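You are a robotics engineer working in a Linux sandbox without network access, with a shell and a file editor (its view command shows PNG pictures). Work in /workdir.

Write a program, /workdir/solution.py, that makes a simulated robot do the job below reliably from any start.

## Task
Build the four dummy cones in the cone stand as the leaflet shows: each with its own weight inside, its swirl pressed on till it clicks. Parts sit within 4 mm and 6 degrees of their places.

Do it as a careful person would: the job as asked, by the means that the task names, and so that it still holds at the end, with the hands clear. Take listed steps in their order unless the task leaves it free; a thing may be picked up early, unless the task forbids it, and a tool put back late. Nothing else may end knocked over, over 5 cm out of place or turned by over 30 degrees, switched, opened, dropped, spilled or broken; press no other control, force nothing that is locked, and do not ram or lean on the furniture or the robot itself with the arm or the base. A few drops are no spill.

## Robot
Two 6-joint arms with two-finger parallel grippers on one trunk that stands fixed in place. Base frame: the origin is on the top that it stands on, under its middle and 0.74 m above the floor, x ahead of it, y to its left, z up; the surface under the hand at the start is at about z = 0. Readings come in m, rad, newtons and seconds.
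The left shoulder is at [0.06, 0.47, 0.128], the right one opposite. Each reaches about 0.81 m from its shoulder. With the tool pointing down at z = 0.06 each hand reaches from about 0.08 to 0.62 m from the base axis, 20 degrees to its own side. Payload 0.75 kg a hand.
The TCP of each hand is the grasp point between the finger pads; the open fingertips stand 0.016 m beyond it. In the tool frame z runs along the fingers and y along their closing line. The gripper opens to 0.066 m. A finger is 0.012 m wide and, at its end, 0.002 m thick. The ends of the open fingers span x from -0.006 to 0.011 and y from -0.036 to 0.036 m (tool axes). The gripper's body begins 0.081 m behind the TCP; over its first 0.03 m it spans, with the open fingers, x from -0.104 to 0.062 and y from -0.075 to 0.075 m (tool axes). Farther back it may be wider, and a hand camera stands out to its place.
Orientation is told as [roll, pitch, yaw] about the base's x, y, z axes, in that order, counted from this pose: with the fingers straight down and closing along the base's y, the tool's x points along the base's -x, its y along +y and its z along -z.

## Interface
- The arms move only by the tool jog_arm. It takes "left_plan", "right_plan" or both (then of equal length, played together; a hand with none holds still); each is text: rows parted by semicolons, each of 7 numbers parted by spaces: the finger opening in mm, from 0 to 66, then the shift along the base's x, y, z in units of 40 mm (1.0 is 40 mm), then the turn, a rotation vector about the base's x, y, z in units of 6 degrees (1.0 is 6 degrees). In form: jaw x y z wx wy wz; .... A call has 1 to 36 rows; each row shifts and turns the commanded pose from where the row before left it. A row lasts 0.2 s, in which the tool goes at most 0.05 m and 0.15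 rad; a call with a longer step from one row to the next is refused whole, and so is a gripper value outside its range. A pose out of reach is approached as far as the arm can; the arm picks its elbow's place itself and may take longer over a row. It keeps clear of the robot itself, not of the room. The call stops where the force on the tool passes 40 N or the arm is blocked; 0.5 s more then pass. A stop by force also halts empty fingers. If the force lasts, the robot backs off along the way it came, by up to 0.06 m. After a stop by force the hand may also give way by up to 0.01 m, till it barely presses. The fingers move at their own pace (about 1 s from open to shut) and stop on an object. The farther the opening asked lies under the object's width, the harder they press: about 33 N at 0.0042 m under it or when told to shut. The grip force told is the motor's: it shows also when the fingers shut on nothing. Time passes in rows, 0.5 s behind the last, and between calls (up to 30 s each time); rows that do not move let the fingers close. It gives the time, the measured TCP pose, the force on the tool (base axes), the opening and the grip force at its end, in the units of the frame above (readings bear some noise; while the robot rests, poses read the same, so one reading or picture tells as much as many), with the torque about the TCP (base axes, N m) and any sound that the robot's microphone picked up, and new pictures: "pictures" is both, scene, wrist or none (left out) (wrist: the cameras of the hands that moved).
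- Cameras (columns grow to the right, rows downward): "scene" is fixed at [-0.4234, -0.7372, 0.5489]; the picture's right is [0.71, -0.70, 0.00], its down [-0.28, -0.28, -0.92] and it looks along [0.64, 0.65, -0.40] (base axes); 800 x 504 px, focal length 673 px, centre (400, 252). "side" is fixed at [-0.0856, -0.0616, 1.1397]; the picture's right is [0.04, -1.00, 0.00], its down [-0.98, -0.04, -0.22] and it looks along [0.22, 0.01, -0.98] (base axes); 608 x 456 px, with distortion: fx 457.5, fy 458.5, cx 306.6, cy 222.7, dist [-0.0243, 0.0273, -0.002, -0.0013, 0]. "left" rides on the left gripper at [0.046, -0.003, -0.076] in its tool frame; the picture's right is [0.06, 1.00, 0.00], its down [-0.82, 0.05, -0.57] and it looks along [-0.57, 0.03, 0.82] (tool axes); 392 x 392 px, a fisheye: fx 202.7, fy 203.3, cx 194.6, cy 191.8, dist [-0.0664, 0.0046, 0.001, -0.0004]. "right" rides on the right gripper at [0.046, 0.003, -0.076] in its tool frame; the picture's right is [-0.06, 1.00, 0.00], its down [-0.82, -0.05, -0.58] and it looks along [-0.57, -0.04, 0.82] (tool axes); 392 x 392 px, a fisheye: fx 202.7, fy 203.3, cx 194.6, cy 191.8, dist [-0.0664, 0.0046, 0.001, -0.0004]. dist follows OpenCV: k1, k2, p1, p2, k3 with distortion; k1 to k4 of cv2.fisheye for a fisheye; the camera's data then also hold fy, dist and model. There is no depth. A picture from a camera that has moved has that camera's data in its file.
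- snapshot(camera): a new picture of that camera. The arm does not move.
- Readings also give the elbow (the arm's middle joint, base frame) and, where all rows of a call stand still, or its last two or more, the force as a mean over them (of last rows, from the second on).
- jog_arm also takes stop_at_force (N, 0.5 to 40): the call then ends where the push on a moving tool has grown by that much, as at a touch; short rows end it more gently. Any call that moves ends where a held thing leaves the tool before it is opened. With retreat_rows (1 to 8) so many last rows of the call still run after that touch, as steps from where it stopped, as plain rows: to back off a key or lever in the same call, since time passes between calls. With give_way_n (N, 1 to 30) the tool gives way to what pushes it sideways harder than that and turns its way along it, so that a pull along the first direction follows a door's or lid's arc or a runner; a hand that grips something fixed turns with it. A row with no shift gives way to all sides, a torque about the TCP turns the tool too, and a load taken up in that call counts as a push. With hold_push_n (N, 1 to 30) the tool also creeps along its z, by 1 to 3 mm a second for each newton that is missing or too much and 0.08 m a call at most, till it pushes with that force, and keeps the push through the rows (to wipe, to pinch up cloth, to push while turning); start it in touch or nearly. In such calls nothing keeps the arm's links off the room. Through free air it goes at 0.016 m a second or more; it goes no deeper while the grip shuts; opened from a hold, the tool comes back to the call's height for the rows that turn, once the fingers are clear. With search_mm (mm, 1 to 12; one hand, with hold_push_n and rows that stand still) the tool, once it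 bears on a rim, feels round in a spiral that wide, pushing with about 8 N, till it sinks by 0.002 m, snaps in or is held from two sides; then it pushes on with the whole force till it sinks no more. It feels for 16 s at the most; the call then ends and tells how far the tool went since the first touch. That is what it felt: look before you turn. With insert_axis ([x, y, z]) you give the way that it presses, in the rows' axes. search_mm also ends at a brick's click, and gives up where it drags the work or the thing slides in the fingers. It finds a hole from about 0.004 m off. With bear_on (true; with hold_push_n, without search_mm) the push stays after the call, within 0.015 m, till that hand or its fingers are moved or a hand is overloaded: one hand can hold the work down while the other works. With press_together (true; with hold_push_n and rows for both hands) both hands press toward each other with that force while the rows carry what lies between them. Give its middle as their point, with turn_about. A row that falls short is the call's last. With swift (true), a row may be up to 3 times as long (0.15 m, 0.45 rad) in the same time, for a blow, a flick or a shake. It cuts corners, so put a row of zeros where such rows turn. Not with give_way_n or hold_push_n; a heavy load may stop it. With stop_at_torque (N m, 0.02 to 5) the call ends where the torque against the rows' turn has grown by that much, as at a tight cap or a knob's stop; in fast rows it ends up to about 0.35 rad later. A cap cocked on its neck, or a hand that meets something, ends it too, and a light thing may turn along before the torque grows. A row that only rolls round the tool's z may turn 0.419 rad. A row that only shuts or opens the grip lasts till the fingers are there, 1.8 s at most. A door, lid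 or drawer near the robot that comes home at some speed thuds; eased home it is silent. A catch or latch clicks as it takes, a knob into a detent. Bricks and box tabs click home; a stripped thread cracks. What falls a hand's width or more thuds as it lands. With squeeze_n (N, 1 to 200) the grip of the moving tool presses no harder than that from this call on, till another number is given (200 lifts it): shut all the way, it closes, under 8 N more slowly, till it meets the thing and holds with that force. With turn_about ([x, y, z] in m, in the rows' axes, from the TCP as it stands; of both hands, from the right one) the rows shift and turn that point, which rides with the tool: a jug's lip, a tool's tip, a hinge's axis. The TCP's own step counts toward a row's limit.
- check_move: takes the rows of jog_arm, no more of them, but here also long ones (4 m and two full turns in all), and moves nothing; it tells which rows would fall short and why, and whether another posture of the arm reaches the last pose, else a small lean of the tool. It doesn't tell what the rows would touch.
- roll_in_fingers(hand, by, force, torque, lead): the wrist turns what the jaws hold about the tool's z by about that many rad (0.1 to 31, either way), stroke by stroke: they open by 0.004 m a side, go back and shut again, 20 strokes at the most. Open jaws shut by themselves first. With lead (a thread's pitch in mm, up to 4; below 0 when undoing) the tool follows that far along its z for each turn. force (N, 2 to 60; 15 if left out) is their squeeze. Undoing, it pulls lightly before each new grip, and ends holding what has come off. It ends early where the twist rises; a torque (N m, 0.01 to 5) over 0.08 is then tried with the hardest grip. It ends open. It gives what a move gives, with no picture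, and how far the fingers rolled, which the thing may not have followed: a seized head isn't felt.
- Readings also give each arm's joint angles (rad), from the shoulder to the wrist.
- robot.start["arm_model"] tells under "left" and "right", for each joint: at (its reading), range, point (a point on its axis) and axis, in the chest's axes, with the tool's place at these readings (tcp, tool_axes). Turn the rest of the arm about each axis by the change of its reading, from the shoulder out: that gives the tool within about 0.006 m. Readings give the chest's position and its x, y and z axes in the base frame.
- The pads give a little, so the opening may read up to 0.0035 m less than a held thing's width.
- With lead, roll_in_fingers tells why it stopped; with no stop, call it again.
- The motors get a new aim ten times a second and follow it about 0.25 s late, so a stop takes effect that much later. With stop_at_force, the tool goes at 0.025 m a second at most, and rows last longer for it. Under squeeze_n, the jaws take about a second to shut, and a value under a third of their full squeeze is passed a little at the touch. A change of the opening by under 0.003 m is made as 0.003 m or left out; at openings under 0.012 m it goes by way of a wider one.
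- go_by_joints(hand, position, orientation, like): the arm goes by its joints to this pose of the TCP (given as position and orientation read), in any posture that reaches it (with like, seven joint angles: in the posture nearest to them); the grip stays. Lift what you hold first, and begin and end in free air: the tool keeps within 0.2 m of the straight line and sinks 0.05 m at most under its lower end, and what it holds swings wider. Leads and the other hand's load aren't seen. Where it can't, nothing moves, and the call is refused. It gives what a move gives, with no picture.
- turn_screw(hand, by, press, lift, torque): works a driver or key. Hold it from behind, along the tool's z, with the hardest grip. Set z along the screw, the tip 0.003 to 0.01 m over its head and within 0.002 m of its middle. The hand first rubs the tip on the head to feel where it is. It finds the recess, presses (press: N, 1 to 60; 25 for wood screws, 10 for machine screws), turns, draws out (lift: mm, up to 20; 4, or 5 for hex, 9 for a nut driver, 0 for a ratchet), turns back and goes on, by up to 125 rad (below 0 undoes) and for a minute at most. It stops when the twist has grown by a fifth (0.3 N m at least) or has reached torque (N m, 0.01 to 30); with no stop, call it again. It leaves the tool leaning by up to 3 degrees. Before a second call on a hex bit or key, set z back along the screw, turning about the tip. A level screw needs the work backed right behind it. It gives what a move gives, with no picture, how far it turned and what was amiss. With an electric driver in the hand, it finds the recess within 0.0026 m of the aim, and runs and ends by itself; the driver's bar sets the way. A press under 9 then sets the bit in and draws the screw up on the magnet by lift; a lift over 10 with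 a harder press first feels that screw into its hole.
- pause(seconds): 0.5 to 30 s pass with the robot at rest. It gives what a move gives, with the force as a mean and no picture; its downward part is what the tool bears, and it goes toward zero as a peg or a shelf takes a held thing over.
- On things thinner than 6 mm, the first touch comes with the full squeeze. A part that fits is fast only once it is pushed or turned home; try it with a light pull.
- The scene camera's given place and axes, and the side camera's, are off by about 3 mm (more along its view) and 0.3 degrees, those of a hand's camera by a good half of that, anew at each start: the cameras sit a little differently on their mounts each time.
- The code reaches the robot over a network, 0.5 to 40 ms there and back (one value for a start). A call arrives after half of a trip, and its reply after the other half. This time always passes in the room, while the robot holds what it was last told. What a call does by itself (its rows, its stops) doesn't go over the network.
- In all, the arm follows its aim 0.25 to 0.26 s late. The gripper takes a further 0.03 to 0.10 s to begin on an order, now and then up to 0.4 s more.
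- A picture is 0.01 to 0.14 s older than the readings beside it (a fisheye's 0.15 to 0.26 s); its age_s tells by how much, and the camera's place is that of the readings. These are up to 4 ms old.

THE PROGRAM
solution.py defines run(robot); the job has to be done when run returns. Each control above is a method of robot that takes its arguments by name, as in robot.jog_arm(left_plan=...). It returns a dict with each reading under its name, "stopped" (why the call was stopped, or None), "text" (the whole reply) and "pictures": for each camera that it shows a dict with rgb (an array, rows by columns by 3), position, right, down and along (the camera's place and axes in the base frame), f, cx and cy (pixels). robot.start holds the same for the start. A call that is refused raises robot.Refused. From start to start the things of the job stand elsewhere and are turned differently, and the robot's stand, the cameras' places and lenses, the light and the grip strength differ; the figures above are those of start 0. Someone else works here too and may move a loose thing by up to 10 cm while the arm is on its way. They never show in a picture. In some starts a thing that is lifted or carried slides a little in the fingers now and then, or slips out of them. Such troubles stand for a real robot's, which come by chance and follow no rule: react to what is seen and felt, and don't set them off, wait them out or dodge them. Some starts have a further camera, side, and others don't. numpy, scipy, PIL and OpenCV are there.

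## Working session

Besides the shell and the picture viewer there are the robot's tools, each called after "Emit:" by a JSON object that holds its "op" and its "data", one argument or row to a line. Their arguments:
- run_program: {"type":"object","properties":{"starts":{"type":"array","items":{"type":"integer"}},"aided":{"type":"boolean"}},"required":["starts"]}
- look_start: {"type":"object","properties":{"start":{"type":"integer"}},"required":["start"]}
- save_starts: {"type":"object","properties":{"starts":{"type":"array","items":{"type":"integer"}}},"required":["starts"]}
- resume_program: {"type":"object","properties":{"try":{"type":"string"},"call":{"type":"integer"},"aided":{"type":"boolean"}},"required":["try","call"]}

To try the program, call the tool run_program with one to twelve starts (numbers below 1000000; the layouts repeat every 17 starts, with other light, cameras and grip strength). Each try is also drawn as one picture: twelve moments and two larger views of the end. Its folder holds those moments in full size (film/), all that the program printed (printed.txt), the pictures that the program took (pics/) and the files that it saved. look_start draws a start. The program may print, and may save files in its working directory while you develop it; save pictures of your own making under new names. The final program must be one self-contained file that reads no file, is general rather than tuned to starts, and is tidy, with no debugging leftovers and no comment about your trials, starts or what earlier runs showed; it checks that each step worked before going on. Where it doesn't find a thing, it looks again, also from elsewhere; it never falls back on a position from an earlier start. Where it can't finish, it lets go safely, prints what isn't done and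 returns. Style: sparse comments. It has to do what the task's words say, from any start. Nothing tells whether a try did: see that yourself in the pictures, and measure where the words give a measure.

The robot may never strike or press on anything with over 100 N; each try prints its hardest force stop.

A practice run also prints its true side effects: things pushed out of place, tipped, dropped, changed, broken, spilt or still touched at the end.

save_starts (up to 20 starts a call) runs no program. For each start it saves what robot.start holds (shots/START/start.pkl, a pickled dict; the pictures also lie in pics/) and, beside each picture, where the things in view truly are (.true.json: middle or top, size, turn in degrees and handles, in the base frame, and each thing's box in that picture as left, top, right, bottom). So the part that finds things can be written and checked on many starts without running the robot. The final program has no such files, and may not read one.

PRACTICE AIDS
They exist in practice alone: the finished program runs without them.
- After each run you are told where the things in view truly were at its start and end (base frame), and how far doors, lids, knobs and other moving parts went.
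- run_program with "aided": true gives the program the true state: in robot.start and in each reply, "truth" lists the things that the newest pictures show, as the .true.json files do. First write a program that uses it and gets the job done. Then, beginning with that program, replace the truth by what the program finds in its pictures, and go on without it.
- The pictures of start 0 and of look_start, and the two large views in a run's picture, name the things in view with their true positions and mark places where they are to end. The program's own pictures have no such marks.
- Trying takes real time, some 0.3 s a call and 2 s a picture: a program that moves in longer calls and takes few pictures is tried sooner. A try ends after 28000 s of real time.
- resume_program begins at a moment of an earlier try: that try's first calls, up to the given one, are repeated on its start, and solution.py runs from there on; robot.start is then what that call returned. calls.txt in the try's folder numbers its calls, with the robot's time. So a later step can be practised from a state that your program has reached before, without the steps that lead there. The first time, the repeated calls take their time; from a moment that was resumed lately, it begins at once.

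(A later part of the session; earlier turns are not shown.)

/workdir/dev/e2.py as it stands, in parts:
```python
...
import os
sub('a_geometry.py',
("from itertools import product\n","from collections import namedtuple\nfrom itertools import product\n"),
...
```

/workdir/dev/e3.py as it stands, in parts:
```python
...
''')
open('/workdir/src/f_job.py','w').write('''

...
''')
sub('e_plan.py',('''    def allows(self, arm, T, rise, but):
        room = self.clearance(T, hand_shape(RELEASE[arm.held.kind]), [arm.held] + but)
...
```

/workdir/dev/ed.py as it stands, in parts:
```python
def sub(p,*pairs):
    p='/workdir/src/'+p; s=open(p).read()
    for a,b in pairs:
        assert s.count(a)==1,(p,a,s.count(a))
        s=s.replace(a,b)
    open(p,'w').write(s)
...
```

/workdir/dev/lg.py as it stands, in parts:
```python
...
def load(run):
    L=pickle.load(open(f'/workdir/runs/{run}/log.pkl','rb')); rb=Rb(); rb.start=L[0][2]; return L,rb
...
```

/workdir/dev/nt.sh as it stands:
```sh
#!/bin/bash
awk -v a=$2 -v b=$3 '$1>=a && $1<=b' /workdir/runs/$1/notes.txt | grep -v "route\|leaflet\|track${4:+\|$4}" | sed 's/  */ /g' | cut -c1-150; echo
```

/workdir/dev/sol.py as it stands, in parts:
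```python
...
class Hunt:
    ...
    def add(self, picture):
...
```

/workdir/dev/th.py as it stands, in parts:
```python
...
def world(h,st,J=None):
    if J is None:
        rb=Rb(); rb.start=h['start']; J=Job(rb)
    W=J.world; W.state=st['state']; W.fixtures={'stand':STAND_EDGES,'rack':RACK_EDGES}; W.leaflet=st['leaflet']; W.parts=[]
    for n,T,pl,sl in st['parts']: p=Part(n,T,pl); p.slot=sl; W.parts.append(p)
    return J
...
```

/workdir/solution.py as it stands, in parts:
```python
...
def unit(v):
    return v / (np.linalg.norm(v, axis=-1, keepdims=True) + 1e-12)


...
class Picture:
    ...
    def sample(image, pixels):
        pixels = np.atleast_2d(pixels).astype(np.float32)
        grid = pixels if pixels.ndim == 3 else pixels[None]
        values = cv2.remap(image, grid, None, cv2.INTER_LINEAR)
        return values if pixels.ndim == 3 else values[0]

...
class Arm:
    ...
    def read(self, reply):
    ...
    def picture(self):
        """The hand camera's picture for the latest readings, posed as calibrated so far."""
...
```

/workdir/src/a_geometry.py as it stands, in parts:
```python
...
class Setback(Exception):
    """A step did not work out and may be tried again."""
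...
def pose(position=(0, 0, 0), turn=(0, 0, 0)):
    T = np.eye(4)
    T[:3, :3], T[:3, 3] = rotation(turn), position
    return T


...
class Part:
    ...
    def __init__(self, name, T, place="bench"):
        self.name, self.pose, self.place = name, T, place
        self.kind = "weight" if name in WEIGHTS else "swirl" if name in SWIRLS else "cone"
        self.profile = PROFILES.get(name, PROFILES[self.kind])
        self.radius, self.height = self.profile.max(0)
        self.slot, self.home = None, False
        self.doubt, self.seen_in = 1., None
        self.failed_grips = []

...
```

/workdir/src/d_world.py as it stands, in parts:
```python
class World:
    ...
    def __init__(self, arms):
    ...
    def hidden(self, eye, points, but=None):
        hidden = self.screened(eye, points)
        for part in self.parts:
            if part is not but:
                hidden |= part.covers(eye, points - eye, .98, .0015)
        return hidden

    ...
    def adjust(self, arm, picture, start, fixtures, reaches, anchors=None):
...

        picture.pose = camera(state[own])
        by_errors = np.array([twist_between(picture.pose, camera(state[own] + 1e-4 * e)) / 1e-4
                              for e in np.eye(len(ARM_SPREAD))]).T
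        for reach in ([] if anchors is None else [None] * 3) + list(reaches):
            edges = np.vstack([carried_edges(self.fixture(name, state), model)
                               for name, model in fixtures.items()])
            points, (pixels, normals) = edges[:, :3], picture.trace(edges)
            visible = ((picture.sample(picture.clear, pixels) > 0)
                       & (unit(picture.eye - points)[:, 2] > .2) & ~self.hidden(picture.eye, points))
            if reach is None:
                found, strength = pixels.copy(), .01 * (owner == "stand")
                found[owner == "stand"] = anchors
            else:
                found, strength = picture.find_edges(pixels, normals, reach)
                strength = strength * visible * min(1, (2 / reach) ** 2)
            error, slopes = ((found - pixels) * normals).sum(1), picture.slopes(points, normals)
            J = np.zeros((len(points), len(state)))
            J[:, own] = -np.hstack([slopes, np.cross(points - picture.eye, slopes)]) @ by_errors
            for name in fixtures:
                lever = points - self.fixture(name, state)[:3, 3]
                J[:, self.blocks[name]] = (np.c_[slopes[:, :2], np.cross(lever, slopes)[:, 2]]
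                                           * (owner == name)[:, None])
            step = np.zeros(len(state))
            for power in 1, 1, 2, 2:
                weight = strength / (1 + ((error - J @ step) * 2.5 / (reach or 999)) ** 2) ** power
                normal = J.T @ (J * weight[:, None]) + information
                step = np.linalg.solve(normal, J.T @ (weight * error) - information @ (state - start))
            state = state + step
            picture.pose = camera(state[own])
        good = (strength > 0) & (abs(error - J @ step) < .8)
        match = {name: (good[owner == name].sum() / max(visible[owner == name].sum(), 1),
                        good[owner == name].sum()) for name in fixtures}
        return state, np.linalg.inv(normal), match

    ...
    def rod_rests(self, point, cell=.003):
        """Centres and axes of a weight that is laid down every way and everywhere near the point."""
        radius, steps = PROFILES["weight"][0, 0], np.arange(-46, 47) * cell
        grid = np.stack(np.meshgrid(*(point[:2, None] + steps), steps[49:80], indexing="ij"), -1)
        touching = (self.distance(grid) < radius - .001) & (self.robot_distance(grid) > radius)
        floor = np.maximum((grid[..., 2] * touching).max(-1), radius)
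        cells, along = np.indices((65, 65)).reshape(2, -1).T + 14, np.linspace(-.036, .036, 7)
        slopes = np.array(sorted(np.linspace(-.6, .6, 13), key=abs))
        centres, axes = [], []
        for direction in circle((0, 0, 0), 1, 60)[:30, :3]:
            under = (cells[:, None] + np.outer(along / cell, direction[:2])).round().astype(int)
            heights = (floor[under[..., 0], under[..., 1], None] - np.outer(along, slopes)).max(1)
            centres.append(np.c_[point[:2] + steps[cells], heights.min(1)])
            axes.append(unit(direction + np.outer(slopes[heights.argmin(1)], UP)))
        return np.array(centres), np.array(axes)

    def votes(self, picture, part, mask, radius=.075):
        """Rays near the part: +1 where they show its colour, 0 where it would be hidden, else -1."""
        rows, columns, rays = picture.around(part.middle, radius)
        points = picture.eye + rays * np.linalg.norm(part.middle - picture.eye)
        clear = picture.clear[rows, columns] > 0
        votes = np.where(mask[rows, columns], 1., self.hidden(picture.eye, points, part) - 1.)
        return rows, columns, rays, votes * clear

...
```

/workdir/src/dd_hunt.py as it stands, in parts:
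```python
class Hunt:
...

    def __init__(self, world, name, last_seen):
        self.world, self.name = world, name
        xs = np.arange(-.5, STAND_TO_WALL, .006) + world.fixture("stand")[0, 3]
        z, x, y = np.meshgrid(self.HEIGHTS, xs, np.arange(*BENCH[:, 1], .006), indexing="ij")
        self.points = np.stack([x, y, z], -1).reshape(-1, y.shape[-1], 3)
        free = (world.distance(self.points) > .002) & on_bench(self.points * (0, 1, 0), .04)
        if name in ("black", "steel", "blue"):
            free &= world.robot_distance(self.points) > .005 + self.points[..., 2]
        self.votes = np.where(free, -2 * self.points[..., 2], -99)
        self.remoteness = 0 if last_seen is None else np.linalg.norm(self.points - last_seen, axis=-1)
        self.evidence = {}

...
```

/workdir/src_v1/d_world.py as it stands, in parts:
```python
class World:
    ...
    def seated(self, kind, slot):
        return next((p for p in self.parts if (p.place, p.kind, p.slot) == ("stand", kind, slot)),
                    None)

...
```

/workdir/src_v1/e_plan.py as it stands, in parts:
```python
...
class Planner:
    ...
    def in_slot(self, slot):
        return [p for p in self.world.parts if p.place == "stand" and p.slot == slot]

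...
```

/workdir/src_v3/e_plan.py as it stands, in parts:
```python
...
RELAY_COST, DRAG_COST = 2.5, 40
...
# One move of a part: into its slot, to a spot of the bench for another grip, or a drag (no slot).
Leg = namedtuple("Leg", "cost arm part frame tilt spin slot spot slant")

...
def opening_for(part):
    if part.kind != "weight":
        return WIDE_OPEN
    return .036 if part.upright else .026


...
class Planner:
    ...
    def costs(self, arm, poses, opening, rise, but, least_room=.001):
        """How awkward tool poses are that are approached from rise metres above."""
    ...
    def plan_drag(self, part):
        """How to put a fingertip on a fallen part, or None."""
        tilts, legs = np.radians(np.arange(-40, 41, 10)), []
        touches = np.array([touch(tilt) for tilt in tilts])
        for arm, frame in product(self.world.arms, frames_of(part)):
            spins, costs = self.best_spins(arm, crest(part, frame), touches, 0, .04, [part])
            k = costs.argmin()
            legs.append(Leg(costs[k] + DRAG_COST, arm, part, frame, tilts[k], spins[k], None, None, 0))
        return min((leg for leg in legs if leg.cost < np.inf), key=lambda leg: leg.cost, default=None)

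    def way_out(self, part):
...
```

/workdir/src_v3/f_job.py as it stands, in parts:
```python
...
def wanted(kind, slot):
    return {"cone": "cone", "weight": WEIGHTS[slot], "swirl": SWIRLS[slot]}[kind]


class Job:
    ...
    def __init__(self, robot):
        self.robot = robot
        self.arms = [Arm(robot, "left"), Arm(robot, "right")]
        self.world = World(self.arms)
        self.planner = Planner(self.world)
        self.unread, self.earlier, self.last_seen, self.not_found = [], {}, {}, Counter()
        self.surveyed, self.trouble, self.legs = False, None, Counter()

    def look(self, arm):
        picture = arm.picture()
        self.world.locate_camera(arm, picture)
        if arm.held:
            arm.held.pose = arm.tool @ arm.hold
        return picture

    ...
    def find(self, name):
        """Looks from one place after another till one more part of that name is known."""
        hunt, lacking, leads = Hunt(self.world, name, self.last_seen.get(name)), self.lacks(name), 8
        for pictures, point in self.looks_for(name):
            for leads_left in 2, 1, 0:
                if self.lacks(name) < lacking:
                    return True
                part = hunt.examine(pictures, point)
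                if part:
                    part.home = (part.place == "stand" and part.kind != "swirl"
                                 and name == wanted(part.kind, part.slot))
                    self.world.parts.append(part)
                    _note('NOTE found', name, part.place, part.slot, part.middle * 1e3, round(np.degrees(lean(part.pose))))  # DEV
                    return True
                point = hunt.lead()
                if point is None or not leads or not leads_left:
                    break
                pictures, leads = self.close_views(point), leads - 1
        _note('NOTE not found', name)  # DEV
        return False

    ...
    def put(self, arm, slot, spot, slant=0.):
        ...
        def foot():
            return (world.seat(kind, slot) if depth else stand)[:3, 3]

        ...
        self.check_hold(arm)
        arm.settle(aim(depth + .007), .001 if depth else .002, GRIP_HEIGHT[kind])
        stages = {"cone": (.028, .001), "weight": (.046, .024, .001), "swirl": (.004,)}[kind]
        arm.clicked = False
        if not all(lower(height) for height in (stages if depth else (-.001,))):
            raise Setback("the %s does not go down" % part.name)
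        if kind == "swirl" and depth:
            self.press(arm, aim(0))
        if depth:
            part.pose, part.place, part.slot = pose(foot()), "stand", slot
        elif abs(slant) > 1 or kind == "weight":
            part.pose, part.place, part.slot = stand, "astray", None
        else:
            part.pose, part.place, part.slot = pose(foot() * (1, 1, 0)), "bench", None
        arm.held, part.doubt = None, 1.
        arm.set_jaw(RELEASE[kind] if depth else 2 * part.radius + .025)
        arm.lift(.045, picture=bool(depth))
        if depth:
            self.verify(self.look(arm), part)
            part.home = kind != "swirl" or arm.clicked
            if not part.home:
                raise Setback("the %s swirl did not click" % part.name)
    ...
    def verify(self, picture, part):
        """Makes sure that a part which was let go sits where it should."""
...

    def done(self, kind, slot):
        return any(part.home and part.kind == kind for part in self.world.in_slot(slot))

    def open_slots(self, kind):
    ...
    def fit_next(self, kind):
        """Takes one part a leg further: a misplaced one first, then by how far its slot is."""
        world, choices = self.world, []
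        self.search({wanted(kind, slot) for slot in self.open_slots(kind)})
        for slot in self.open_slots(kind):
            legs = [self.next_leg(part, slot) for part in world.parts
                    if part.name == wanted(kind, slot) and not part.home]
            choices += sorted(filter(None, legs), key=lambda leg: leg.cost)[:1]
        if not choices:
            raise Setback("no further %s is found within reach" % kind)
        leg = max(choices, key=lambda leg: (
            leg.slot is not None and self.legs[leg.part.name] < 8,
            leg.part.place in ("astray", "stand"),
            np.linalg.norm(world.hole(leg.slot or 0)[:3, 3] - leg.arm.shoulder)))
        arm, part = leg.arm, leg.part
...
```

```bash
cd /workdir/dev; cat > e1.py <<'EOF'
from ed import *
sub('a_geometry.py',("""        self.slot, self.home = None, False
        self.doubt, self.seen_in = 1., None
""","""        self.slot, self.doubt, self.seen_in = None, 1., None
"""))
sub('e_plan.py',("return .036 if part.upright else .026","""return .036 if part.upright and part.place != "stand" else .026"""))
sub('f_job.py',("""                    part.home = (part.place == "stand" and part.kind != "swirl"
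                                 and name == wanted(part.kind, part.slot))
""",""),
("""        if depth:
            self.verify(self.look(arm), part)
            part.home = kind != "swirl" or arm.clicked
            if not part.home:
                raise Setback("the %s swirl did not click" % part.name)
""","""        if depth:
            self.verify(self.look(arm), part)
            if not self.is_home(part):
                raise Setback("the %s swirl did not click" % part.name)
"""),
("""            part.pose, part.place, part.slot = pose(foot()), "stand", slot
""","""            part.pose, part.place, part.slot = pose(foot()), "stand", slot
            if kind != "swirl" or arm.clicked:
                self.seated.add((part.name, slot))
"""),
("""    def done(self, kind, slot):
        return any(part.home and part.kind == kind for part in self.world.in_slot(slot))
""","""    def is_home(self, part):
        \"\"\"Whether the part is in a slot that a hand has put it all the way into.\"\"\"
        return part.place == "stand" and (part.name, part.slot) in self.seated

    def done(self, kind, slot):
        return any(part.kind == kind and self.is_home(part) for part in self.world.in_slot(slot))
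"""),
("and not part.home]","and not self.is_home(part)]"),
("""        self.surveyed, self.trouble, self.legs = False, None, Counter()
""","""        self.surveyed, self.trouble, self.legs, self.seated = False, None, Counter(), set()
"""))
EOF
python3 e1.py; cd ..; bash dev/build.sh; cd dev; OMP_NUM_THREADS=1 timeout 560 python3 th.py "" 6 2>&1 | tail -75
```

```text
017 32_083_cone          [79  7 23] tilt  79 step 1/1 astray err 1 mm 1 deg  0.97 n 210 0.98
017 32_107_cone          [88 -4 23] tilt  79 step 1/1 astray err 1 mm 1 deg  0.94 n 333 0.99
017 32_231_pink          [ 133 -246   24] tilt  99 step 1/1 astray err 1 mm 1 deg  0.98 n 232 1.00
017 37_149_steel         [261 -71  44] tilt   0 step 1/1 rack err 0 mm 0 deg  
018 42_023_cone          [106 137  23] tilt  79 step 1/1 astray err 2 mm 0 deg  0.96 n 267 0.99
018 42_142_black         [258  28  29] tilt  90 step 1/1 astray err 1 mm 2 deg  0.95 n 141 0.71
018 42_255_pink          [-157 -180 -718] tilt 117 step 6/26 none 
018 43_108_cone          [334 264  23] tilt  79 step 1/1 astray err 2 mm 0 deg  0.95 n 265 0.90
018 43_199_brass         [ 297 -238    9] tilt  90 step 2/2 astray err 1 mm 0 deg  0.93 n 192 0.79
018 43_270_pink          [ 264 -349   35] tilt   0 step 1/1 bench err 0 mm 0 deg  1.00 n 195 0.99
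018 44_033_cone          [539 345  23] tilt  79 step 2/2 astray err 2 mm 0 deg  0.97 n 264 0.99
018 44_131_black         [150 -78   9] tilt  90 step 2/2 astray err 1 mm 1 deg  0.99 n 121 0.97
018 45_051_cone          [321  -2  23] tilt  80 step 1/1 astray err 1 mm 1 deg  0.94 n 248 0.99
018 45_122_brass         [173 -34   9] tilt  90 step 1/1 astray err 1 mm 0 deg  0.80 n 142 0.92
018 46_037_cone          [322 378  23] tilt  79 step 1/1 astray err 3 mm 0 deg  0.95 n 213 0.98
018 46_100_brass         [160 -80   9] tilt  90 step 1/1 astray err 1 mm 0 deg  0.80 n 155 0.91
018 46_232_pink          [ 275 -413   35] tilt   0 step 1/1 bench err 2 mm 0 deg  1.00 n 211 1.00
018 47_051_cone          [278 174  23] tilt  80 step 1/1 astray err 3 mm 1 deg  0.91 n 223 1.00
018 47_150_black         [241  14   9] tilt  90 step 1/1 astray err 1 mm 2 deg  0.84 n 123 0.98
018 47_244_cream         [ 122 -225   35] tilt   0 step 1/1 bench err 1 mm 0 deg  0.99 n 187 0.99
019 45_081_brass         [142   2  21] tilt 109 step 1/1 astray err 2 mm 1 deg  0.85 n 123 0.89
019 45_151_blue          [150  51  21] tilt  71 step 1/1 astray err 1 mm 1 deg  0.97 n 121 1.00
019 45_190_steel         [229 -96  81] tilt 121 step 6/6 MISSED 
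019 45_218_black         [183 -29   9] tilt  90 step 1/2 astray err 4 mm 8 deg  0.63 n 42 0.95
019 45_232_steel         [229 -96  81] tilt 121 step 6/9 MISSED 
019 45_268_steel         [231 -97  82] tilt 108 step 1/3 astray err 4 mm 9 deg ROUGH 0.69 n 94 0.72
019 45_285_black         [172 -33   9] tilt  90 step 1/1 astray err 1 mm 1 deg  0.91 n 109 0.93
019 45_295_black         [167 -35   9] tilt  90 step 1/1 astray err 1 mm 1 deg  0.92 n 113 0.95
019 46_076_brass         [69 -7 21] tilt 108 step 1/26 astray err 1 mm 2 deg  0.84 n 94 0.85
019 46_139_steel         [151 118   9] tilt  90 step 1/3 astray err 2 mm 1 deg  0.76 n 83 0.95
019 46_149_brass         [69 -7 21] tilt 108 step 1/26 astray err 0 mm 1 deg  0.90 n 99 0.88
019 46_210_blue          [-294   33 -731] tilt  90 step 6/20 none 
019 46_253_black         [160  65  20] tilt  73 step 1/1 astray err 2 mm 1 deg  0.85 n 111 0.92
019 46_256_blue          [-294   33 -731] tilt  90 step 6/21 none 
019 48_118_brass         [ 279 -119    9] tilt  90 step 1/2 astray err 1 mm 0 deg  0.74 n 156 0.93
019 48_165_blue          [-522   42 -731] tilt  90 step 6/18 none 
019 48_206_blue          [-522   42 -731] tilt  90 step 6/18 none 
019 48_235_steel         [14 75  9] tilt  90 step 6/26 MISSED 
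019 49_099_blue          [240  59   9] tilt  90 step 2/2 astray err 1 mm 1 deg  0.97 n 113 1.00
019 49_142_black         [277 -88   9] tilt  90 step 1/1 astray err 1 mm 1 deg  0.83 n 111 0.88
019 49_157_brass         [ 212 -140   44] tilt   0 step 1/1 rack err 1 mm 0 deg  
019 49_186_steel         [ 402 -121    9] tilt  90 step 1/5 astray err 2 mm 1 deg  0.68 n 58 0.81
019 49_208_black         [274 -85   9] tilt  90 step 1/1 astray err 1 mm 0 deg  0.94 n 117 0.97
019 49_219_black         [269 -84   9] tilt  90 step 1/1 astray err 1 mm 0 deg  0.98 n 129 0.99
019 49_275_steel         [ 408 -120    9] tilt  90 step 1/1 astray err 1 mm 0 deg  0.88 n 97 0.86
019 49_288_steel         [ 408 -120    9] tilt  90 step 1/1 astray err 1 mm 1 deg  0.91 n 104 0.90
019 49_297_steel         [ 417 -119    9] tilt  90 step 1/1 astray err 1 mm 1 deg  0.87 n 105 0.89
019 49_377_green         [ 566 -538   35] tilt   0 step 2/2 bench err 3 mm 0 deg  1.00 n 208 0.99
019 50_081_brass         [184  -9   9] tilt  90 step 1/1 astray err 3 mm 0 deg  0.82 n 117 0.91
019 50_096_blue          [185 127   9] tilt  90 step 1/2 astray err 1 mm 0 deg  0.90 n 103 1.00
019 50_141_steel         [-219 -158 -731] tilt  90 step 6/26 none 
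019 50_208_black         [184  85   9] tilt  90 step 1/2 astray err 1 mm 1 deg  0.91 n 95 0.95
019 52_076_steel         [230 130  23] tilt 113 step 1/26 astray err 2 mm 2 deg  0.65 n 90 1.00
019 52_136_brass         [317  86   9] tilt  90 step 1/1 astray err 1 mm 1 deg  0.73 n 151 0.93
019 52_139_steel         [230 130  23] tilt 113 step 1/26 astray err 2 mm 1 deg  0.65 n 90 0.97
019 52_199_blue          [324 176   9] tilt  90 step 1/1 astray err 1 mm 2 deg  0.77 n 85 1.00
019 52_211_black         [318  61   9] tilt  90 step 6/10 MISSED 
019 52_272_blue          [317 177   9] tilt  90 step 1/1 astray err 2 mm 1 deg  0.71 n 102 0.99
019 52_307_brass         [334  90   9] tilt  90 step 1/1 astray err 4 mm 2 deg  0.58 n 104 0.89
019 52_316_brass         [325  87   9] tilt  90 step 1/1 astray err 1 mm 3 deg  0.66 n 140 0.91
019 52_325_brass         [320  85   9] tilt  90 step 1/2 astray err 1 mm 2 deg  0.62 n 128 0.86
019 52_337_brass         [312  82   9] tilt  90 step 1/7 astray err 2 mm 1 deg  0.60 n 133 0.89
019 52_364_brass         [306  67   9] tilt  90 step 1/1 astray err 2 mm 0 deg  0.67 n 155 0.88
019 52_373_brass         [314  51   9] tilt  90 step 1/1 astray err 2 mm 0 deg  0.64 n 148 0.87
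019 52_382_brass         [310  40   9] tilt  90 step 1/26 astray err 3 mm 0 deg  0.55 n 128 0.88
019 52_434_brass         [310  40   9] tilt  90 step 1/8 astray err 1 mm 1 deg  0.61 n 136 0.90
019 52_463_brass         [309  26   9] tilt  90 step 1/9 astray err 3 mm 1 deg  0.60 n 140 0.90
```

```bash
cd /workdir/dev; for k in 50_141 48_235 46_210 42_255; do OMP_NUM_THREADS=1 timeout 140 python3 th.py $k 2>&1 | tail -2; done; cd ..; awk 'length>100 && !/# DEV$/ {print FILENAME": "FNR": "length}' src/*.py; cat dev/harness.py
```

```text
019 50_141_steel         [-219 -158 -731] tilt  90 step 26/26 none 
019 48_235_steel         [14 75  9] tilt  90 step 26/26 MISSED 
019 46_210_blue          [-294   33 -731] tilt  90 step 20/20 none 
018 42_255_pink          [-157 -180 -718] tilt 117 step 26/26 none 
src/d_world.py: 121: 101
src/d_world.py: 139: 102
src/d_world.py: 291: 101
src/d_world.py: 307: 101
src/dd_hunt.py: 17: 102
src/e_plan.py: 168: 103
src/e_plan.py: 169: 102


import pickle as _pickle, time as _time, traceback as _tb
class _Rec:
    def __init__(s, robot):
        s._r = robot; s.start = robot.start; s.Refused = robot.Refused; s.log = [('start', {}, robot.start, 0)]; s.t = _time.process_time()
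    def __getattr__(s, name):
        def call(**kw):
            dt = _time.process_time() - s.t
            try:
                r = getattr(s._r, name)(**kw)
            except s.Refused as e:
                s.log.append((name, kw, 'REFUSED ' + str(e), dt)); raise
            finally:
                s.t = _time.process_time()
            s.log.append((name, kw, r, dt)); return r
        return call
_run = run
def run(robot):
    global _note
    r = _Rec(robot); f = open('notes.txt', 'w')
    def _note(*a): print(len(r.log) - 1, *a, file=f)
    np.set_printoptions(suppress=True, linewidth=220, precision=1)
    try:
        _run(r)
    except Exception:
        _tb.print_exc(file=f); print(_tb.format_exc()[-150:])
    finally:
        import shutil, inspect
        try: shutil.copy(inspect.getfile(_run), 'sol.py')
        except Exception as e: print(e)
        f.close(); _pickle.dump(r.log, open('log.pkl', 'wb'))
def _note(*a): pass
def fmt(m): return {k: (round(float(v[0]), 2), int(v[1])) for k, v in m.items()}
```

```bash
cd /workdir/dev; cat > e2.py <<'EOF'
from ed import *
sub('d_world.py',("""            visible = ((picture.sample(picture.clear, pixels) > 0)
                       & (unit(picture.eye - points)[:, 2] > .2) & ~self.hidden(picture.eye, points))
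""","""            visible = picture.sample(picture.clear, pixels) > 0
            visible &= (unit(picture.eye - points)[:, 2] > .2) & ~self.hidden(picture.eye, points)
"""),
("""                step = np.linalg.solve(normal, J.T @ (weight * error) - information @ (state - start))
""","""                pull = J.T @ (weight * error) - information @ (state - start)
                step = np.linalg.solve(normal, pull)
"""),
('"""Centres and axes of a weight that is laid down every way and everywhere near the point."""','"""Centres and axes of a weight laid down every way and everywhere near the point."""'),
('"""Rays near the part: +1 where they show its colour, 0 where it would be hidden, else -1."""','"""Rays near the part: 1 where they show its colour, 0 where it is hidden, else -1."""'))
sub('dd_hunt.py',("""        self.remoteness = 0 if last_seen is None else np.linalg.norm(self.points - last_seen, axis=-1)
""","""        self.remoteness = 0 if near is None else np.linalg.norm(self.points - near, axis=-1)
"""),("def __init__(self, world, name, last_seen):","def __init__(self, world, name, near):"))
sub('e_plan.py',("""            legs.append(Leg(costs[k] + DRAG_COST, arm, part, frame, tilts[k], spins[k], None, None, 0))
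        return min((leg for leg in legs if leg.cost < np.inf), key=lambda leg: leg.cost, default=None)
""","""            if costs[k] < np.inf:
                legs.append(Leg(costs[k] + DRAG_COST, arm, part, frame, tilts[k], spins[k]))
        return min(legs, key=lambda leg: leg.cost, default=None)
"""),
('"cost arm part frame tilt spin slot spot slant")','"cost arm part frame tilt spin slot spot slant", defaults=(None, None, 0))'))
EOF
python3 e2.py; cd ..; awk 'length>100 && !/# DEV$/ {print FILENAME": "FNR": "length}' src/*.py; bash dev/build.sh dev/x3.py; python3 -c "import ast;ast.parse(open('solution.py').read())"; cat dev/rep.py
```

```text
import sys,glob,re,numpy as np
for d in sorted(glob.glob(f'/workdir/runs/{sys.argv[1]}_start*'),key=lambda s:int(s.split('start')[1])):
    N=open(d+'/notes.txt').read().split('\n'); print('==',d.split('/')[-1],'plans',sum('PLAN' in l for l in N),end=' ')
    num=lambda l:[float(x) for x in re.findall(r'-?\d+\.?\d*',l)]
    print('push',[int(num(l)[1]) for l in N if ' press ' in l and 'True' in l],'minshare hand',min([num(l)[1] for l in N if 'inhand' in l],default=0),'placed',min([num(l)[2] for l in N if ' placed ' in l],default=0))
    plan=''
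    for l in N:
        s=re.sub(' +',' ',l).replace(' [None, None]','')[:130]
        if 'PLAN' in l: plan=s
        bad=any(k in l for k in ('SETBACK','RETRY','Error','NOTE')) and not any(k in l for k in (' dropped','victims'))
        if ' hold ' in l and l[0].isdigit():
            v=num(l)[1:7]; bad|=max(map(abs,v[:3]))>2.5 or abs(v[4])>45
        if ' placed ' in l and l[0].isdigit():
            v=num(l); bad|=v[2]<.7 or np.linalg.norm(np.array(v[3:6])*(1,1,.7))>2.5
        if bad:
            if plan: print('  ',plan); plan=''
            print('     ',s)
    import pickle
    L=pickle.load(open(d+'/log.pkl','rb')); seen=set()
    if 'side' not in L[0][2]['pictures']: print('      (no side camera)')
    for i,(n,k,r,dt) in enumerate(L):
        if isinstance(r,str): print('     !',i,r[:150]); continue
        for l in r.get('text','').split('\n'):
            if re.search('leant|touch|slip|left the|body|out of reach|block|struck|knock',l) and l[:25] not in seen: seen.add(l[:25]); print('     !',i,l[:110])
```

Emit:
{"op": "run_program", "data": {
  "starts": [64,65,66,67,68,69],
  "aided": true
}}

```text
start 64: the program ran to its end; ended at 2519 s after 711 calls; force stops 0; side effects: none; picture: runs/021_start64/film.png
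truly, at the start (base frame, m): dummy cone middle [0.245, 0.175, 0.038], turned -119.0 degrees; ballast weight middle [0.205, -0.08, 0.044], turned -90.0 degrees; dummy cone middle [0.265, 0.005, 0.038], turned 58.0 degrees; ballast weight middle [0.205, 0.04, 0.044], turned -90.0 degrees; dummy cone middle [0.216, 0.314, 0.038], turned -87.0 degrees; ballast weight middle [0.205, -0.14, 0.044], turned -90.0 degrees; dummy cone middle [0.408, -0.081, 0.038], turned 109.0 degrees; ballast weight middle [0.205, -0.02, 0.044], turned -90.0 degrees; dummy swirl middle [0.103, -0.27, 0.035], turned 85.0 degrees; dummy swirl middle [0.223, -0.287, 0.035], turned -133.0 degrees; dummy swirl middle [0.501, -0.247, 0.035], turned 17.0 degrees; dummy swirl middle [0.423, -0.369, 0.035], turned -143.0 degrees; leaflet middle [0.596, 0.024, 0.133], turned -94.0 degrees
truly, at the end (base frame, m): dummy cone middle [0.339, -0.17, 0.043], turned 179.0 degrees; ballast weight middle [0.34, 0.071, 0.049], turned 134.0 degrees; dummy cone middle [0.34, -0.091, 0.043], turned 88.0 degrees; ballast weight middle [0.34, -0.009, 0.049], turned -110.0 degrees; dummy cone middle [0.34, 0.071, 0.043], turned -100.0 degrees; ballast weight middle [0.213, -0.131, 0.05], turned -77.0 degrees; dummy cone middle [0.34, -0.009, 0.043], turned 95.0 degrees; ballast weight middle [0.307, -0.147, 0.05], turned 174.0 degrees; dummy swirl middle [0.34, 0.071, 0.108], turned 70.0 degrees; dummy swirl middle [0.34, -0.009, 0.108], turned -118.0 degrees; dummy swirl middle [0.501, -0.247, 0.035], turned 17.0 degrees; dummy swirl middle [0.423, -0.369, 0.035], turned -143.0 degrees
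Not done: the weight of place 3, the weight of place 4, the swirl of place 3, the swirl of place 4. Last trouble: no further weight is found within reach.

start 65: the program ran to its end; ended at 1338 s after 460 calls; force stops 0; side effects: none; picture: runs/021_start65/film.png
truly, at the start (base frame, m): dummy cone middle [0.214, 0.284, 0.038], turned 71.0 degrees; ballast weight middle [0.255, -0.03, 0.044], turned -90.0 degrees; dummy cone middle [0.502, 0.065, 0.038], turned 104.0 degrees; ballast weight middle [0.255, 0.09, 0.044], turned -90.0 degrees; dummy cone middle [0.143, 0.085, 0.038], turned -12.0 degrees; ballast weight middle [0.255, -0.09, 0.044], turned -90.0 degrees; dummy cone middle [0.351, 0.284, 0.038], turned -145.0 degrees; ballast weight middle [0.255, 0.03, 0.044], turned -90.0 degrees; dummy swirl middle [0.132, -0.345, 0.035], turned -16.0 degrees; dummy swirl middle [0.284, -0.242, 0.035], turned 100.0 degrees; dummy swirl middle [0.496, -0.209, 0.035], turned -105.0 degrees; dummy swirl middle [0.146, -0.229, 0.035], turned -100.0 degrees; leaflet middle [0.655, -0.082, 0.133], turned -92.0 degrees
truly, at the end (base frame, m): dummy cone middle [0.391, 0.04, 0.043], turned 70.0 degrees; ballast weight middle [0.39, 0.12, 0.049], turned -60.0 degrees; dummy cone middle [0.39, -0.119, 0.043], turned 89.0 degrees; ballast weight middle [0.391, 0.04, 0.049], turned -80.0 degrees; dummy cone middle [0.39, -0.04, 0.043], turned -40.0 degrees; ballast weight middle [0.39, -0.041, 0.049], turned 91.0 degrees; dummy cone middle [0.39, 0.12, 0.043], turned -142.0 degrees; ballast weight middle [0.317, 0.131, 0.012], turned -55.0 degrees; dummy swirl middle [0.39, 0.12, 0.108], turned 25.0 degrees; dummy swirl middle [0.391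, 0.04, 0.108], turned 94.0 degrees; dummy swirl middle [0.39, -0.04, 0.108], turned -90.0 degrees; dummy swirl middle [0.146, -0.229, 0.035], turned -100.0 degrees
Not done: the weight of place 4, the swirl of place 4. Last trouble: the fingers met something beside the cream.

start 66: the program ran to its end; ended at 876 s after 374 calls; force stops 0; side effects: dc weight on the floor; picture: runs/021_start66/film.png
truly, at the start (base frame, m): dummy cone middle [0.145, 0.214, 0.038], turned 22.0 degrees; ballast weight middle [0.205, -0.08, 0.044], turned -90.0 degrees; dummy cone middle [0.188, 0.101, 0.038], turned -74.0 degrees; ballast weight middle [0.205, 0.04, 0.044], turned -90.0 degrees; dummy cone middle [0.293, 0.287, 0.038], turned -71.0 degrees; ballast weight middle [0.205, -0.14, 0.044], turned -90.0 degrees; dummy cone middle [0.36, 0.391, 0.038], turned 177.0 degrees; ballast weight middle [0.205, -0.02, 0.044], turned -90.0 degrees; dummy swirl middle [0.291, -0.375, 0.035], turned 8.0 degrees; dummy swirl middle [0.042, -0.21, 0.035], turned -54.0 degrees; dummy swirl middle [0.532, -0.32, 0.035], turned 104.0 degrees; dummy swirl middle [0.348, -0.478, 0.035], turned -21.0 degrees; leaflet middle [0.507, 0.056, 0.133], turned -81.0 degrees
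truly, at the end (base frame, m): dummy cone middle [0.34, 0.071, 0.043], turned 39.0 degrees; ballast weight middle [0.341, 0.07, 0.049], turned -133.0 degrees; dummy cone middle [0.34, -0.089, 0.043], turned -87.0 degrees; dummy cone middle [0.339, -0.17, 0.043], turned -160.0 degrees; ballast weight middle [0.34, -0.089, 0.049], turned -19.0 degrees; dummy cone middle [0.34, -0.011, 0.043], turned 132.0 degrees; ballast weight middle [0.34, -0.17, 0.049], turned -124.0 degrees; dummy swirl middle [0.34, 0.071, 0.108], turned 24.0 degrees; dummy swirl middle [0.042, -0.21, 0.035], turned -54.0 degrees; dummy swirl middle [0.34, -0.089, 0.108], turned 149.0 degrees; dummy swirl middle [0.339, -0.17, 0.108], turned 23.0 degrees
Not done: the weight of place 2, the swirl of place 2. Last trouble: no further weight is found within reach.

start 67: the program ran to its end; ended at 1316 s after 442 calls; force stops 0; side effects: dc weight on the floor; picture: runs/021_start67/film.png
truly, at the start (base frame, m): dummy cone middle [0.079, 0.3, 0.038], turned 111.0 degrees; ballast weight middle [0.155, -0.03, 0.044], turned -90.0 degrees; dummy cone middle [0.389, 0.082, 0.038], turned -63.0 degrees; ballast weight middle [0.155, 0.09, 0.044], turned -90.0 degrees; dummy cone middle [0.278, 0.392, 0.038], turned -15.0 degrees; ballast weight middle [0.155, -0.09, 0.044], turned -90.0 degrees; dummy cone middle [0.372, 0.26, 0.038], turned -119.0 degrees; ballast weight middle [0.155, 0.03, 0.044], turned -90.0 degrees; dummy swirl middle [0.186, -0.269, 0.035], turned -76.0 degrees; dummy swirl middle [0.311, -0.418, 0.035], turned -137.0 degrees; dummy swirl middle [0.368, -0.281, 0.035], turned 131.0 degrees; dummy swirl middle [0.071, -0.134, 0.035],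 turned 163.0 degrees; leaflet middle [0.55, 0.016, 0.133], turned -88.0 degrees
truly, at the end (base frame, m): dummy cone middle [0.29, 0.121, 0.043], turned 141.0 degrees; ballast weight middle [0.289, 0.121, 0.049], turned -58.0 degrees; dummy cone middle [0.29, 0.04, 0.043], turned -75.0 degrees; ballast weight middle [0.29, 0.04, 0.049], turned -53.0 degrees; dummy cone middle [0.29, -0.041, 0.043], turned -57.0 degrees; ballast weight middle [0.289, -0.041, 0.049], turned 105.0 degrees; dummy cone middle [0.29, -0.12, 0.043], turned -164.0 degrees; ballast weight middle [-0.366, 0.191, -0.731], turned -32.0 degrees; dummy swirl middle [0.29, 0.121, 0.108], turned -106.0 degrees; dummy swirl middle [0.29, 0.04, 0.108], turned -88.0 degrees; dummy swirl middle [0.29, -0.041, 0.108], turned 162.0 degrees; dummy swirl middle [0.071, -0.134, 0.035], turned 163.0 degrees
Not done: the weight of place 4, the swirl of place 4. Last trouble: no further weight is found within reach.

start 68: the program ran to its end; ended at 1249 s after 436 calls; force stops 0; side effects: none; picture: runs/021_start68/film.png
truly, at the start (base frame, m): dummy cone middle [0.172, 0.286, 0.038], turned 152.0 degrees; ballast weight middle [0.105, -0.03, 0.044], turned -90.0 degrees; dummy cone middle [0.02, 0.132, 0.038], turned 28.0 degrees; ballast weight middle [0.105, 0.09, 0.044], turned -90.0 degrees; dummy cone middle [0.024, 0.253, 0.038], turned 25.0 degrees; ballast weight middle [0.105, -0.09, 0.044], turned -90.0 degrees; dummy cone middle [0.135, 0.188, 0.038], turned -63.0 degrees; ballast weight middle [0.105, 0.03, 0.044], turned -90.0 degrees; dummy swirl middle [0.124, -0.27, 0.035], turned 35.0 degrees; dummy swirl middle [0.092, -0.167, 0.035], turned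 -178.0 degrees; dummy swirl middle [0.345, -0.146, 0.035], turned -160.0 degrees; dummy swirl middle [0.262, -0.376, 0.035], turned -30.0 degrees
truly, at the end (base frame, m): dummy cone middle [0.241, -0.12, 0.044], turned 145.0 degrees; ballast weight middle [0.24, 0.121, 0.049], turned -118.0 degrees; dummy cone middle [0.24, 0.12, 0.043], turned 46.0 degrees; ballast weight middle [0.241, 0.041, 0.049], turned 126.0 degrees; dummy cone middle [0.24, 0.04, 0.043], turned 55.0 degrees; ballast weight middle [0.24, -0.04, 0.049], turned 30.0 degrees; dummy cone middle [0.239, -0.04, 0.043], turned -58.0 degrees; ballast weight middle [0.218, -0.092, 0.014], turned -4.0 degrees; dummy swirl middle [0.24, 0.12, 0.108], turned 35.0 degrees; dummy swirl middle [0.24, 0.04, 0.108], turned 167.0 degrees; dummy swirl middle [0.239, -0.04, 0.108], turned -129.0 degrees; dummy swirl middle [0.262, -0.376, 0.035], turned -30.0 degrees
Not done: the weight of place 4, the swirl of place 4. Last trouble: no further weight is found within reach.

start 69: the program ran to its end; ended at 1058 s after 433 calls; force stops 0; side effects: none; picture: runs/021_start69/film.png
truly, at the start (base frame, m): dummy cone middle [0.384, 0.307, 0.038], turned 45.0 degrees; ballast weight middle [0.255, 0.07, 0.044], turned -90.0 degrees; dummy cone middle [0.247, 0.365, 0.038], turned -86.0 degrees; ballast weight middle [0.255, 0.19, 0.044], turned -90.0 degrees; dummy cone middle [0.469, 0.212, 0.038], turned 61.0 degrees; ballast weight middle [0.255, 0.01, 0.044], turned -90.0 degrees; dummy cone middle [0.45, 0.117, 0.038], turned -113.0 degrees; ballast weight middle [0.255, 0.13, 0.044], turned -90.0 degrees; dummy swirl middle [0.205, -0.279, 0.035], turned 35.0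 degrees; dummy swirl middle [0.411, -0.324, 0.035], turned 161.0 degrees; dummy swirl middle [0.49, -0.142, 0.035], turned 44.0 degrees; dummy swirl middle [0.16, 0.031, 0.035], turned -170.0 degrees; leaflet middle [0.665, 0.098, 0.133], turned -90.0 degrees
truly, at the end (base frame, m): dummy cone middle [0.39, 0.22, 0.043], turned 38.0 degrees; ballast weight middle [0.39, 0.219, 0.049], turned 158.0 degrees; dummy cone middle [0.389, 0.14, 0.043], turned -99.0 degrees; ballast weight middle [0.389, 0.141, 0.049], turned -153.0 degrees; dummy cone middle [0.39, -0.019, 0.043], turned 46.0 degrees; ballast weight middle [0.389, 0.06, 0.049], turned 141.0 degrees; dummy cone middle [0.39, 0.06, 0.043], turned -103.0 degrees; ballast weight middle [0.39, -0.02, 0.049], turned -145.0 degrees; dummy swirl middle [0.39, 0.22, 0.108], turned 156.0 degrees; dummy swirl middle [0.389, 0.14, 0.108], turned -77.0 degrees; dummy swirl middle [0.39, 0.06, 0.108], turned 73.0 degrees; dummy swirl middle [0.39, -0.019, 0.108], turned 175.0 degrees
All four cones are built.
```

```bash
cd /workdir; for s in 64 65 68; do echo == $s; grep -E "PLAN|SETBACK|RETRY|NOTE|Error" runs/021_start$s/notes.txt | sed 's/  */ /g; s/ \[None, None\]//' | cut -c1-120 | tail -n +5 | head -70; done
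```

```text
== 64
66 PLAN cone 3 2.6 left 0 [120. 60.] 
81 PLAN cone 3 0.0 right 5 None 
95 PLAN blue 1 0.2 right 10 None 
105 NOTE DROP blue 1 8
105 RETRY dropped None
105 SETBACK dropped
110 NOTE found blue rack None [208.6 38.2 43.6] 0
110 PLAN blue 1 0.2 right 10 None 
125 PLAN black 0 0.4 left 10 None 
136 NOTE DROP black 10 11
136 RETRY dropped None
136 SETBACK dropped
141 NOTE found black astray None [259.8 -2.4 8.4] 90
141 PLAN brass 2 0.0 right 0 None 
150 NOTE DROP brass 2 9
150 RETRY dropped None
150 SETBACK dropped
203 NOTE not found brass
203 PLAN steel 3 0.0 right 0 None 
212 NOTE DROP steel 8 10
212 RETRY dropped None
212 SETBACK dropped
224 NOTE found steel astray None [523.8 174.6 50.8] 78
275 NOTE not found brass
275 PLAN steel 3 13.4 left -40 [440. 440.] 
281 SETBACK the fingers missed the steel
286 NOTE found steel astray None [525.6 170.7 47.8] 78
286 PLAN black None 40.0 right 0 None 
290 NOTE drag black [-6.5 15.7 0. ]
296 NOTE found black astray None [255.1 12.6 8.3] 88
296 PLAN black 0 21.2 right -90 [ 400. -300.] -1.57
311 PLAN black 0 12.4 right -65 [ 340. -440.] 
327 PLAN black 0 1.2 right 25 None 
340 PLAN steel None 40.6 left 20 None 
345 NOTE drag steel [-16.9 2.2 0. ]
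375 SETBACK the left arm was stopped on its way
378 NOTE found steel astray None [531.7 164.8 55.5] 87
378 PLAN steel None 41.2 left 20 None 
382 NOTE drag steel [-16.9 2.2 0. ]
393 NOTE found steel astray None [521.2 157.5 48.6] 80
393 PLAN steel 3 23.3 left -85 [440. 440.] -1.57
399 SETBACK the fingers missed the steel
412 NOTE found steel astray None [524.9 177.6 50.4] 82
412 PLAN steel None 40.7 left 20 None 
416 NOTE drag steel [-16.9 2.2 0. ]
422 NOTE found steel astray None [533.4 174.5 56.1] 83
422 PLAN steel None 41.9 left 20 None 
426 NOTE drag steel [-16.9 2.2 0. ]
432 NOTE found steel astray None [524.3 169.3 49.3] 74
432 PLAN steel None 40.4 left 20 None 
436 NOTE drag steel [-16.9 2.2 0. ]
442 NOTE found steel astray None [524.8 183.3 50.2] 85
442 PLAN steel None 40.4 left 20 None 
447 NOTE drag steel [-16.9 2.2 0. ]
507 NOTE not found steel
507 SETBACK no further weight is found within reach
511 NOTE found steel astray None [532.6 169.1 53.8] 89
511 PLAN steel None 41.1 left 20 None 
517 NOTE drag steel [-16.9 2.2 0. ]
537 SETBACK the right arm was stopped on its way
556 NOTE found steel astray None [533.5 179. 57.9] 83
556 PLAN steel None 41.6 left 20 None 
559 NOTE drag steel [-16.9 2.2 0. ]
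565 NOTE found steel astray None [524.5 166.8 49.2] 79
565 PLAN steel None 40.5 left 20 None 
568 NOTE drag steel [-16.9 2.2 0. ]
574 NOTE found steel astray None [522.9 157. 55. ] 77
574 PLAN steel 3 11.4 left -50 [400. 340.] 
580 SETBACK the fingers missed the steel
593 NOTE found steel astray None [522. 163.9 48.7] 78
== 65
31 PLAN cone 3 2.5 left 0 [180. 40.] 
42 PLAN cone 1 0.1 left 5 None 
58 PLAN cone 3 2.5 left 0 [180. 40.] 
65 RETRY the left arm was stopped on its way stopped in row 23 (left hand): the held thing left the tool; the commanded 
65 SETBACK the left arm was stopped on its way ['stopped in row 23 (left hand): the held thing left the tool; the comman
70 NOTE found cone astray None [135.9 -7.3 21.8] 77
70 PLAN cone 3 2.7 left 35 None 
85 PLAN cone 0 7.7 right -65 [ 340. -420.] -0.17
97 PLAN cone 0 2.5 right 0 [180. -40.] 
108 PLAN cone 0 0.0 left 0 None 
122 PLAN brass 2 0.3 right 10 None 
133 NOTE DROP brass 2 9
133 RETRY dropped None
133 SETBACK dropped
138 NOTE found brass astray None [ 233.7 -110.6 20.5] 71
138 PLAN brass 2 7.4 right 50 [ 420. -340.] 
152 PLAN brass 2 0.3 right 10 None 
159 SETBACK the brass did not come up [None, 'stopped in row 4 (right hand): the held thing left the tool; the commanded
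164 NOTE found brass astray None [ 422.3 -339. 39.8] 1
164 PLAN brass 2 0.3 right 10 None 
170 SETBACK the brass did not come up [None, 'stopped in row 4 (right hand): the held thing left the tool; the commanded
175 NOTE found brass astray None [ 420. -340.4 39.8] 1
175 PLAN brass 2 0.3 right 10 None 
191 PLAN blue 1 0.2 left 10 None 
201 NOTE DROP blue 8 10
201 RETRY dropped None
201 SETBACK dropped
206 NOTE found blue astray None [339.7 50.7 79.7] 0
206 PLAN blue 1 0.2 left 10 None 
223 PLAN steel 3 0.0 right 5 None 
232 NOTE DROP steel 6 12
232 RETRY dropped None
232 SETBACK dropped
291 NOTE not found steel
291 PLAN black 0 0.0 left 5 None 
301 NOTE DROP black 10 11
301 RETRY dropped None
301 SETBACK dropped
360 NOTE not found steel
363 NOTE found black astray None [367.3 77.3 80.3] 1
363 PLAN black 0 0.0 left 0 None 
377 SETBACK no further weight is found within reach
378 SETBACK no further weight is found within reach
379 SETBACK no further weight is found within reach
380 SETBACK no further weight is found within reach
381 SETBACK no further weight is found within reach
382 SETBACK no further weight is found within reach
383 SETBACK no further weight is found within reach
384 SETBACK no further weight is found within reach
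385 SETBACK no further weight is found within reach
386 SETBACK no further weight is found within reach
387 PLAN cream 0 2.5 right 0 [180. -40.] 
391 SETBACK the fingers met something beside the cream
392 PLAN cream 0 3.2 right -10 [180. -40.] 
404 PLAN pink 1 1.1 right 20 None 
424 PLAN green 2 0.1 right 5 None 
440 PLAN cream 0 0.0 left 0 None 
== 68
54 PLAN cone 0 0.0 left 0 None 
66 PLAN brass 2 0.0 right 0 None 
75 NOTE DROP brass 3 10
75 RETRY dropped None
75 SETBACK dropped
80 NOTE found brass astray None [ 74.1 -93.3 20.5] 70
80 PLAN brass 2 6.9 left -40 [340. 400.] 
102 PLAN brass 2 0.2 left 10 None 
108 SETBACK the brass did not come up ['stopped in row 4 (left hand): the held thing left the tool; the commanded pose i
113 NOTE found brass astray None [340.4 397.3 40.3] 1
113 PLAN brass 2 0.2 left 10 None 
127 PLAN blue 1 0.0 left 0 None 
132 SETBACK the blue did not come up ['stopped in row 4 (left hand): the held thing left the tool; the commanded pose is
137 NOTE found blue rack None [99.6 89.9 43.6] 0
137 PLAN blue 1 0.0 left 0 None 
145 NOTE DROP blue 8 8
145 RETRY dropped None
145 SETBACK dropped
150 NOTE found blue astray None [136.1 -28.5 8. ] 88
150 PLAN blue 1 20.9 left 90 [340. 400.] 1.57
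163 PLAN blue 1 7.4 left 50 [420. 340.] 
176 PLAN blue 1 0.0 left 0 None 
194 PLAN steel 3 0.0 right 0 None 
202 NOTE DROP steel 6 13
202 RETRY dropped None
202 SETBACK dropped
259 NOTE not found steel
259 PLAN black 0 0.0 left 0 None 
269 NOTE DROP black 9 11
269 RETRY dropped None
269 SETBACK dropped
274 NOTE found black astray None [143.8 74.1 9. ] 90
329 NOTE not found steel
329 PLAN black 0 16.1 left -65 [340. 400.] 
335 RETRY the left arm was stopped on its way stopped in row 6 (left hand): the held thing left the tool; the commanded 
335 SETBACK the left arm was stopped on its way ['stopped in row 6 (left hand): the held thing left the tool; the comman
340 NOTE found black astray None [127.3 97.7 8.5] 90
340 PLAN black None 40.0 left 0 None 
344 NOTE drag black [16.9 2.2 0. ]
350 NOTE found black astray None [134.9 97.8 8.7] 89
350 PLAN black 0 15.1 left -65 [340. 400.] 
361 PLAN black 0 0.0 left 0 None 
374 SETBACK no further weight is found within reach
375 SETBACK no further weight is found within reach
376 SETBACK no further weight is found within reach
377 SETBACK no further weight is found within reach
378 SETBACK no further weight is found within reach
379 SETBACK no further weight is found within reach
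380 SETBACK no further weight is found within reach
381 SETBACK no further weight is found within reach
382 SETBACK no further weight is found within reach
383 PLAN cream 0 1.3 right 20 None 
399 PLAN pink 1 0.1 right 5 None 
417 PLAN green 2 0.0 right 0 None 
```

```bash
cd /workdir/dev; ./nt.sh 021_start65 386 394; python3 - <<'EOF'
import pickle
L=pickle.load(open('/workdir/runs/021_start65/log.pkl','rb'))
for i in range(387,394):
    n,k,r,dt=L[i]
    print(i,n,{a:b for a,b in k.items() if 'plan' not in a}, r['stopped'], r['right_position'], r['right_wrist_force'])
    for t in r.get('truth',[]) or []:
        if 'swirl' in str(t.get('name','')) : print('    ',t.get('middle'))
EOF
```

```text
386 SETBACK no further weight is found within reach [None, None]
387 PLAN cream 0 2.5 right 0 [180. -40.] 
389 refit 0.83
389 sight cream [ 138.2 -345.5 34.9] [ 0. 83.] 0
389 settle 0 [ 0.5 -0.6 -49.3] [-0.3 0.3 -0.5]
390 settle 1 [ 0.8 -0.2 -0.9] [-0. 0.1 -0.2]
391 SETBACK the fingers met something beside the cream [None, None]
392 PLAN cream 0 3.2 right -10 [180. -40.] 
393 refit 0.69
393 sight cream [ 137.8 -345.6 35.1] [ 0. 69.] 0
393 settle 0 [ 0.5 -0.4 -46.5] [ 0.6 -0.2 0.3]
394 settle 1 [ 1. -2.2 -3.2] [-0.3 0.3 -0.3]

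387 jog_arm {} None [0.2809, -0.5414, 0.2173] [-0.1, -0.6, -0.3]
     None
     None
     None
     None
388 jog_arm {} None [0.281, -0.5414, 0.2173] [0.1, -0.8, -0.3]
     None
     None
     None
     None
389 jog_arm {'pictures': 'wrist'} None [0.138, -0.3494, 0.1154] [1.6, -1.2, 2.8]
     None
     None
     None
     None
390 jog_arm {} None [0.1376, -0.3501, 0.0672] [1.0, -0.2, 3.2]
     None
     None
     None
     None
391 jog_arm {'stop_at_force': 18, 'pictures': 'wrist'} None [0.1383, -0.3494, 0.0411] [-0.6, -0.4, 3.5]
     None
     None
     None
     None
392 jog_arm {} None [0.137, -0.3519, 0.1226] [0.5, 0.1, -3.7]
     None
     None
     None
     None
393 jog_arm {'pictures': 'wrist'} None [0.1378, -0.3476, 0.1135] [-2.1, -4.0, -2.8]
     None
     None
     None
     None
```

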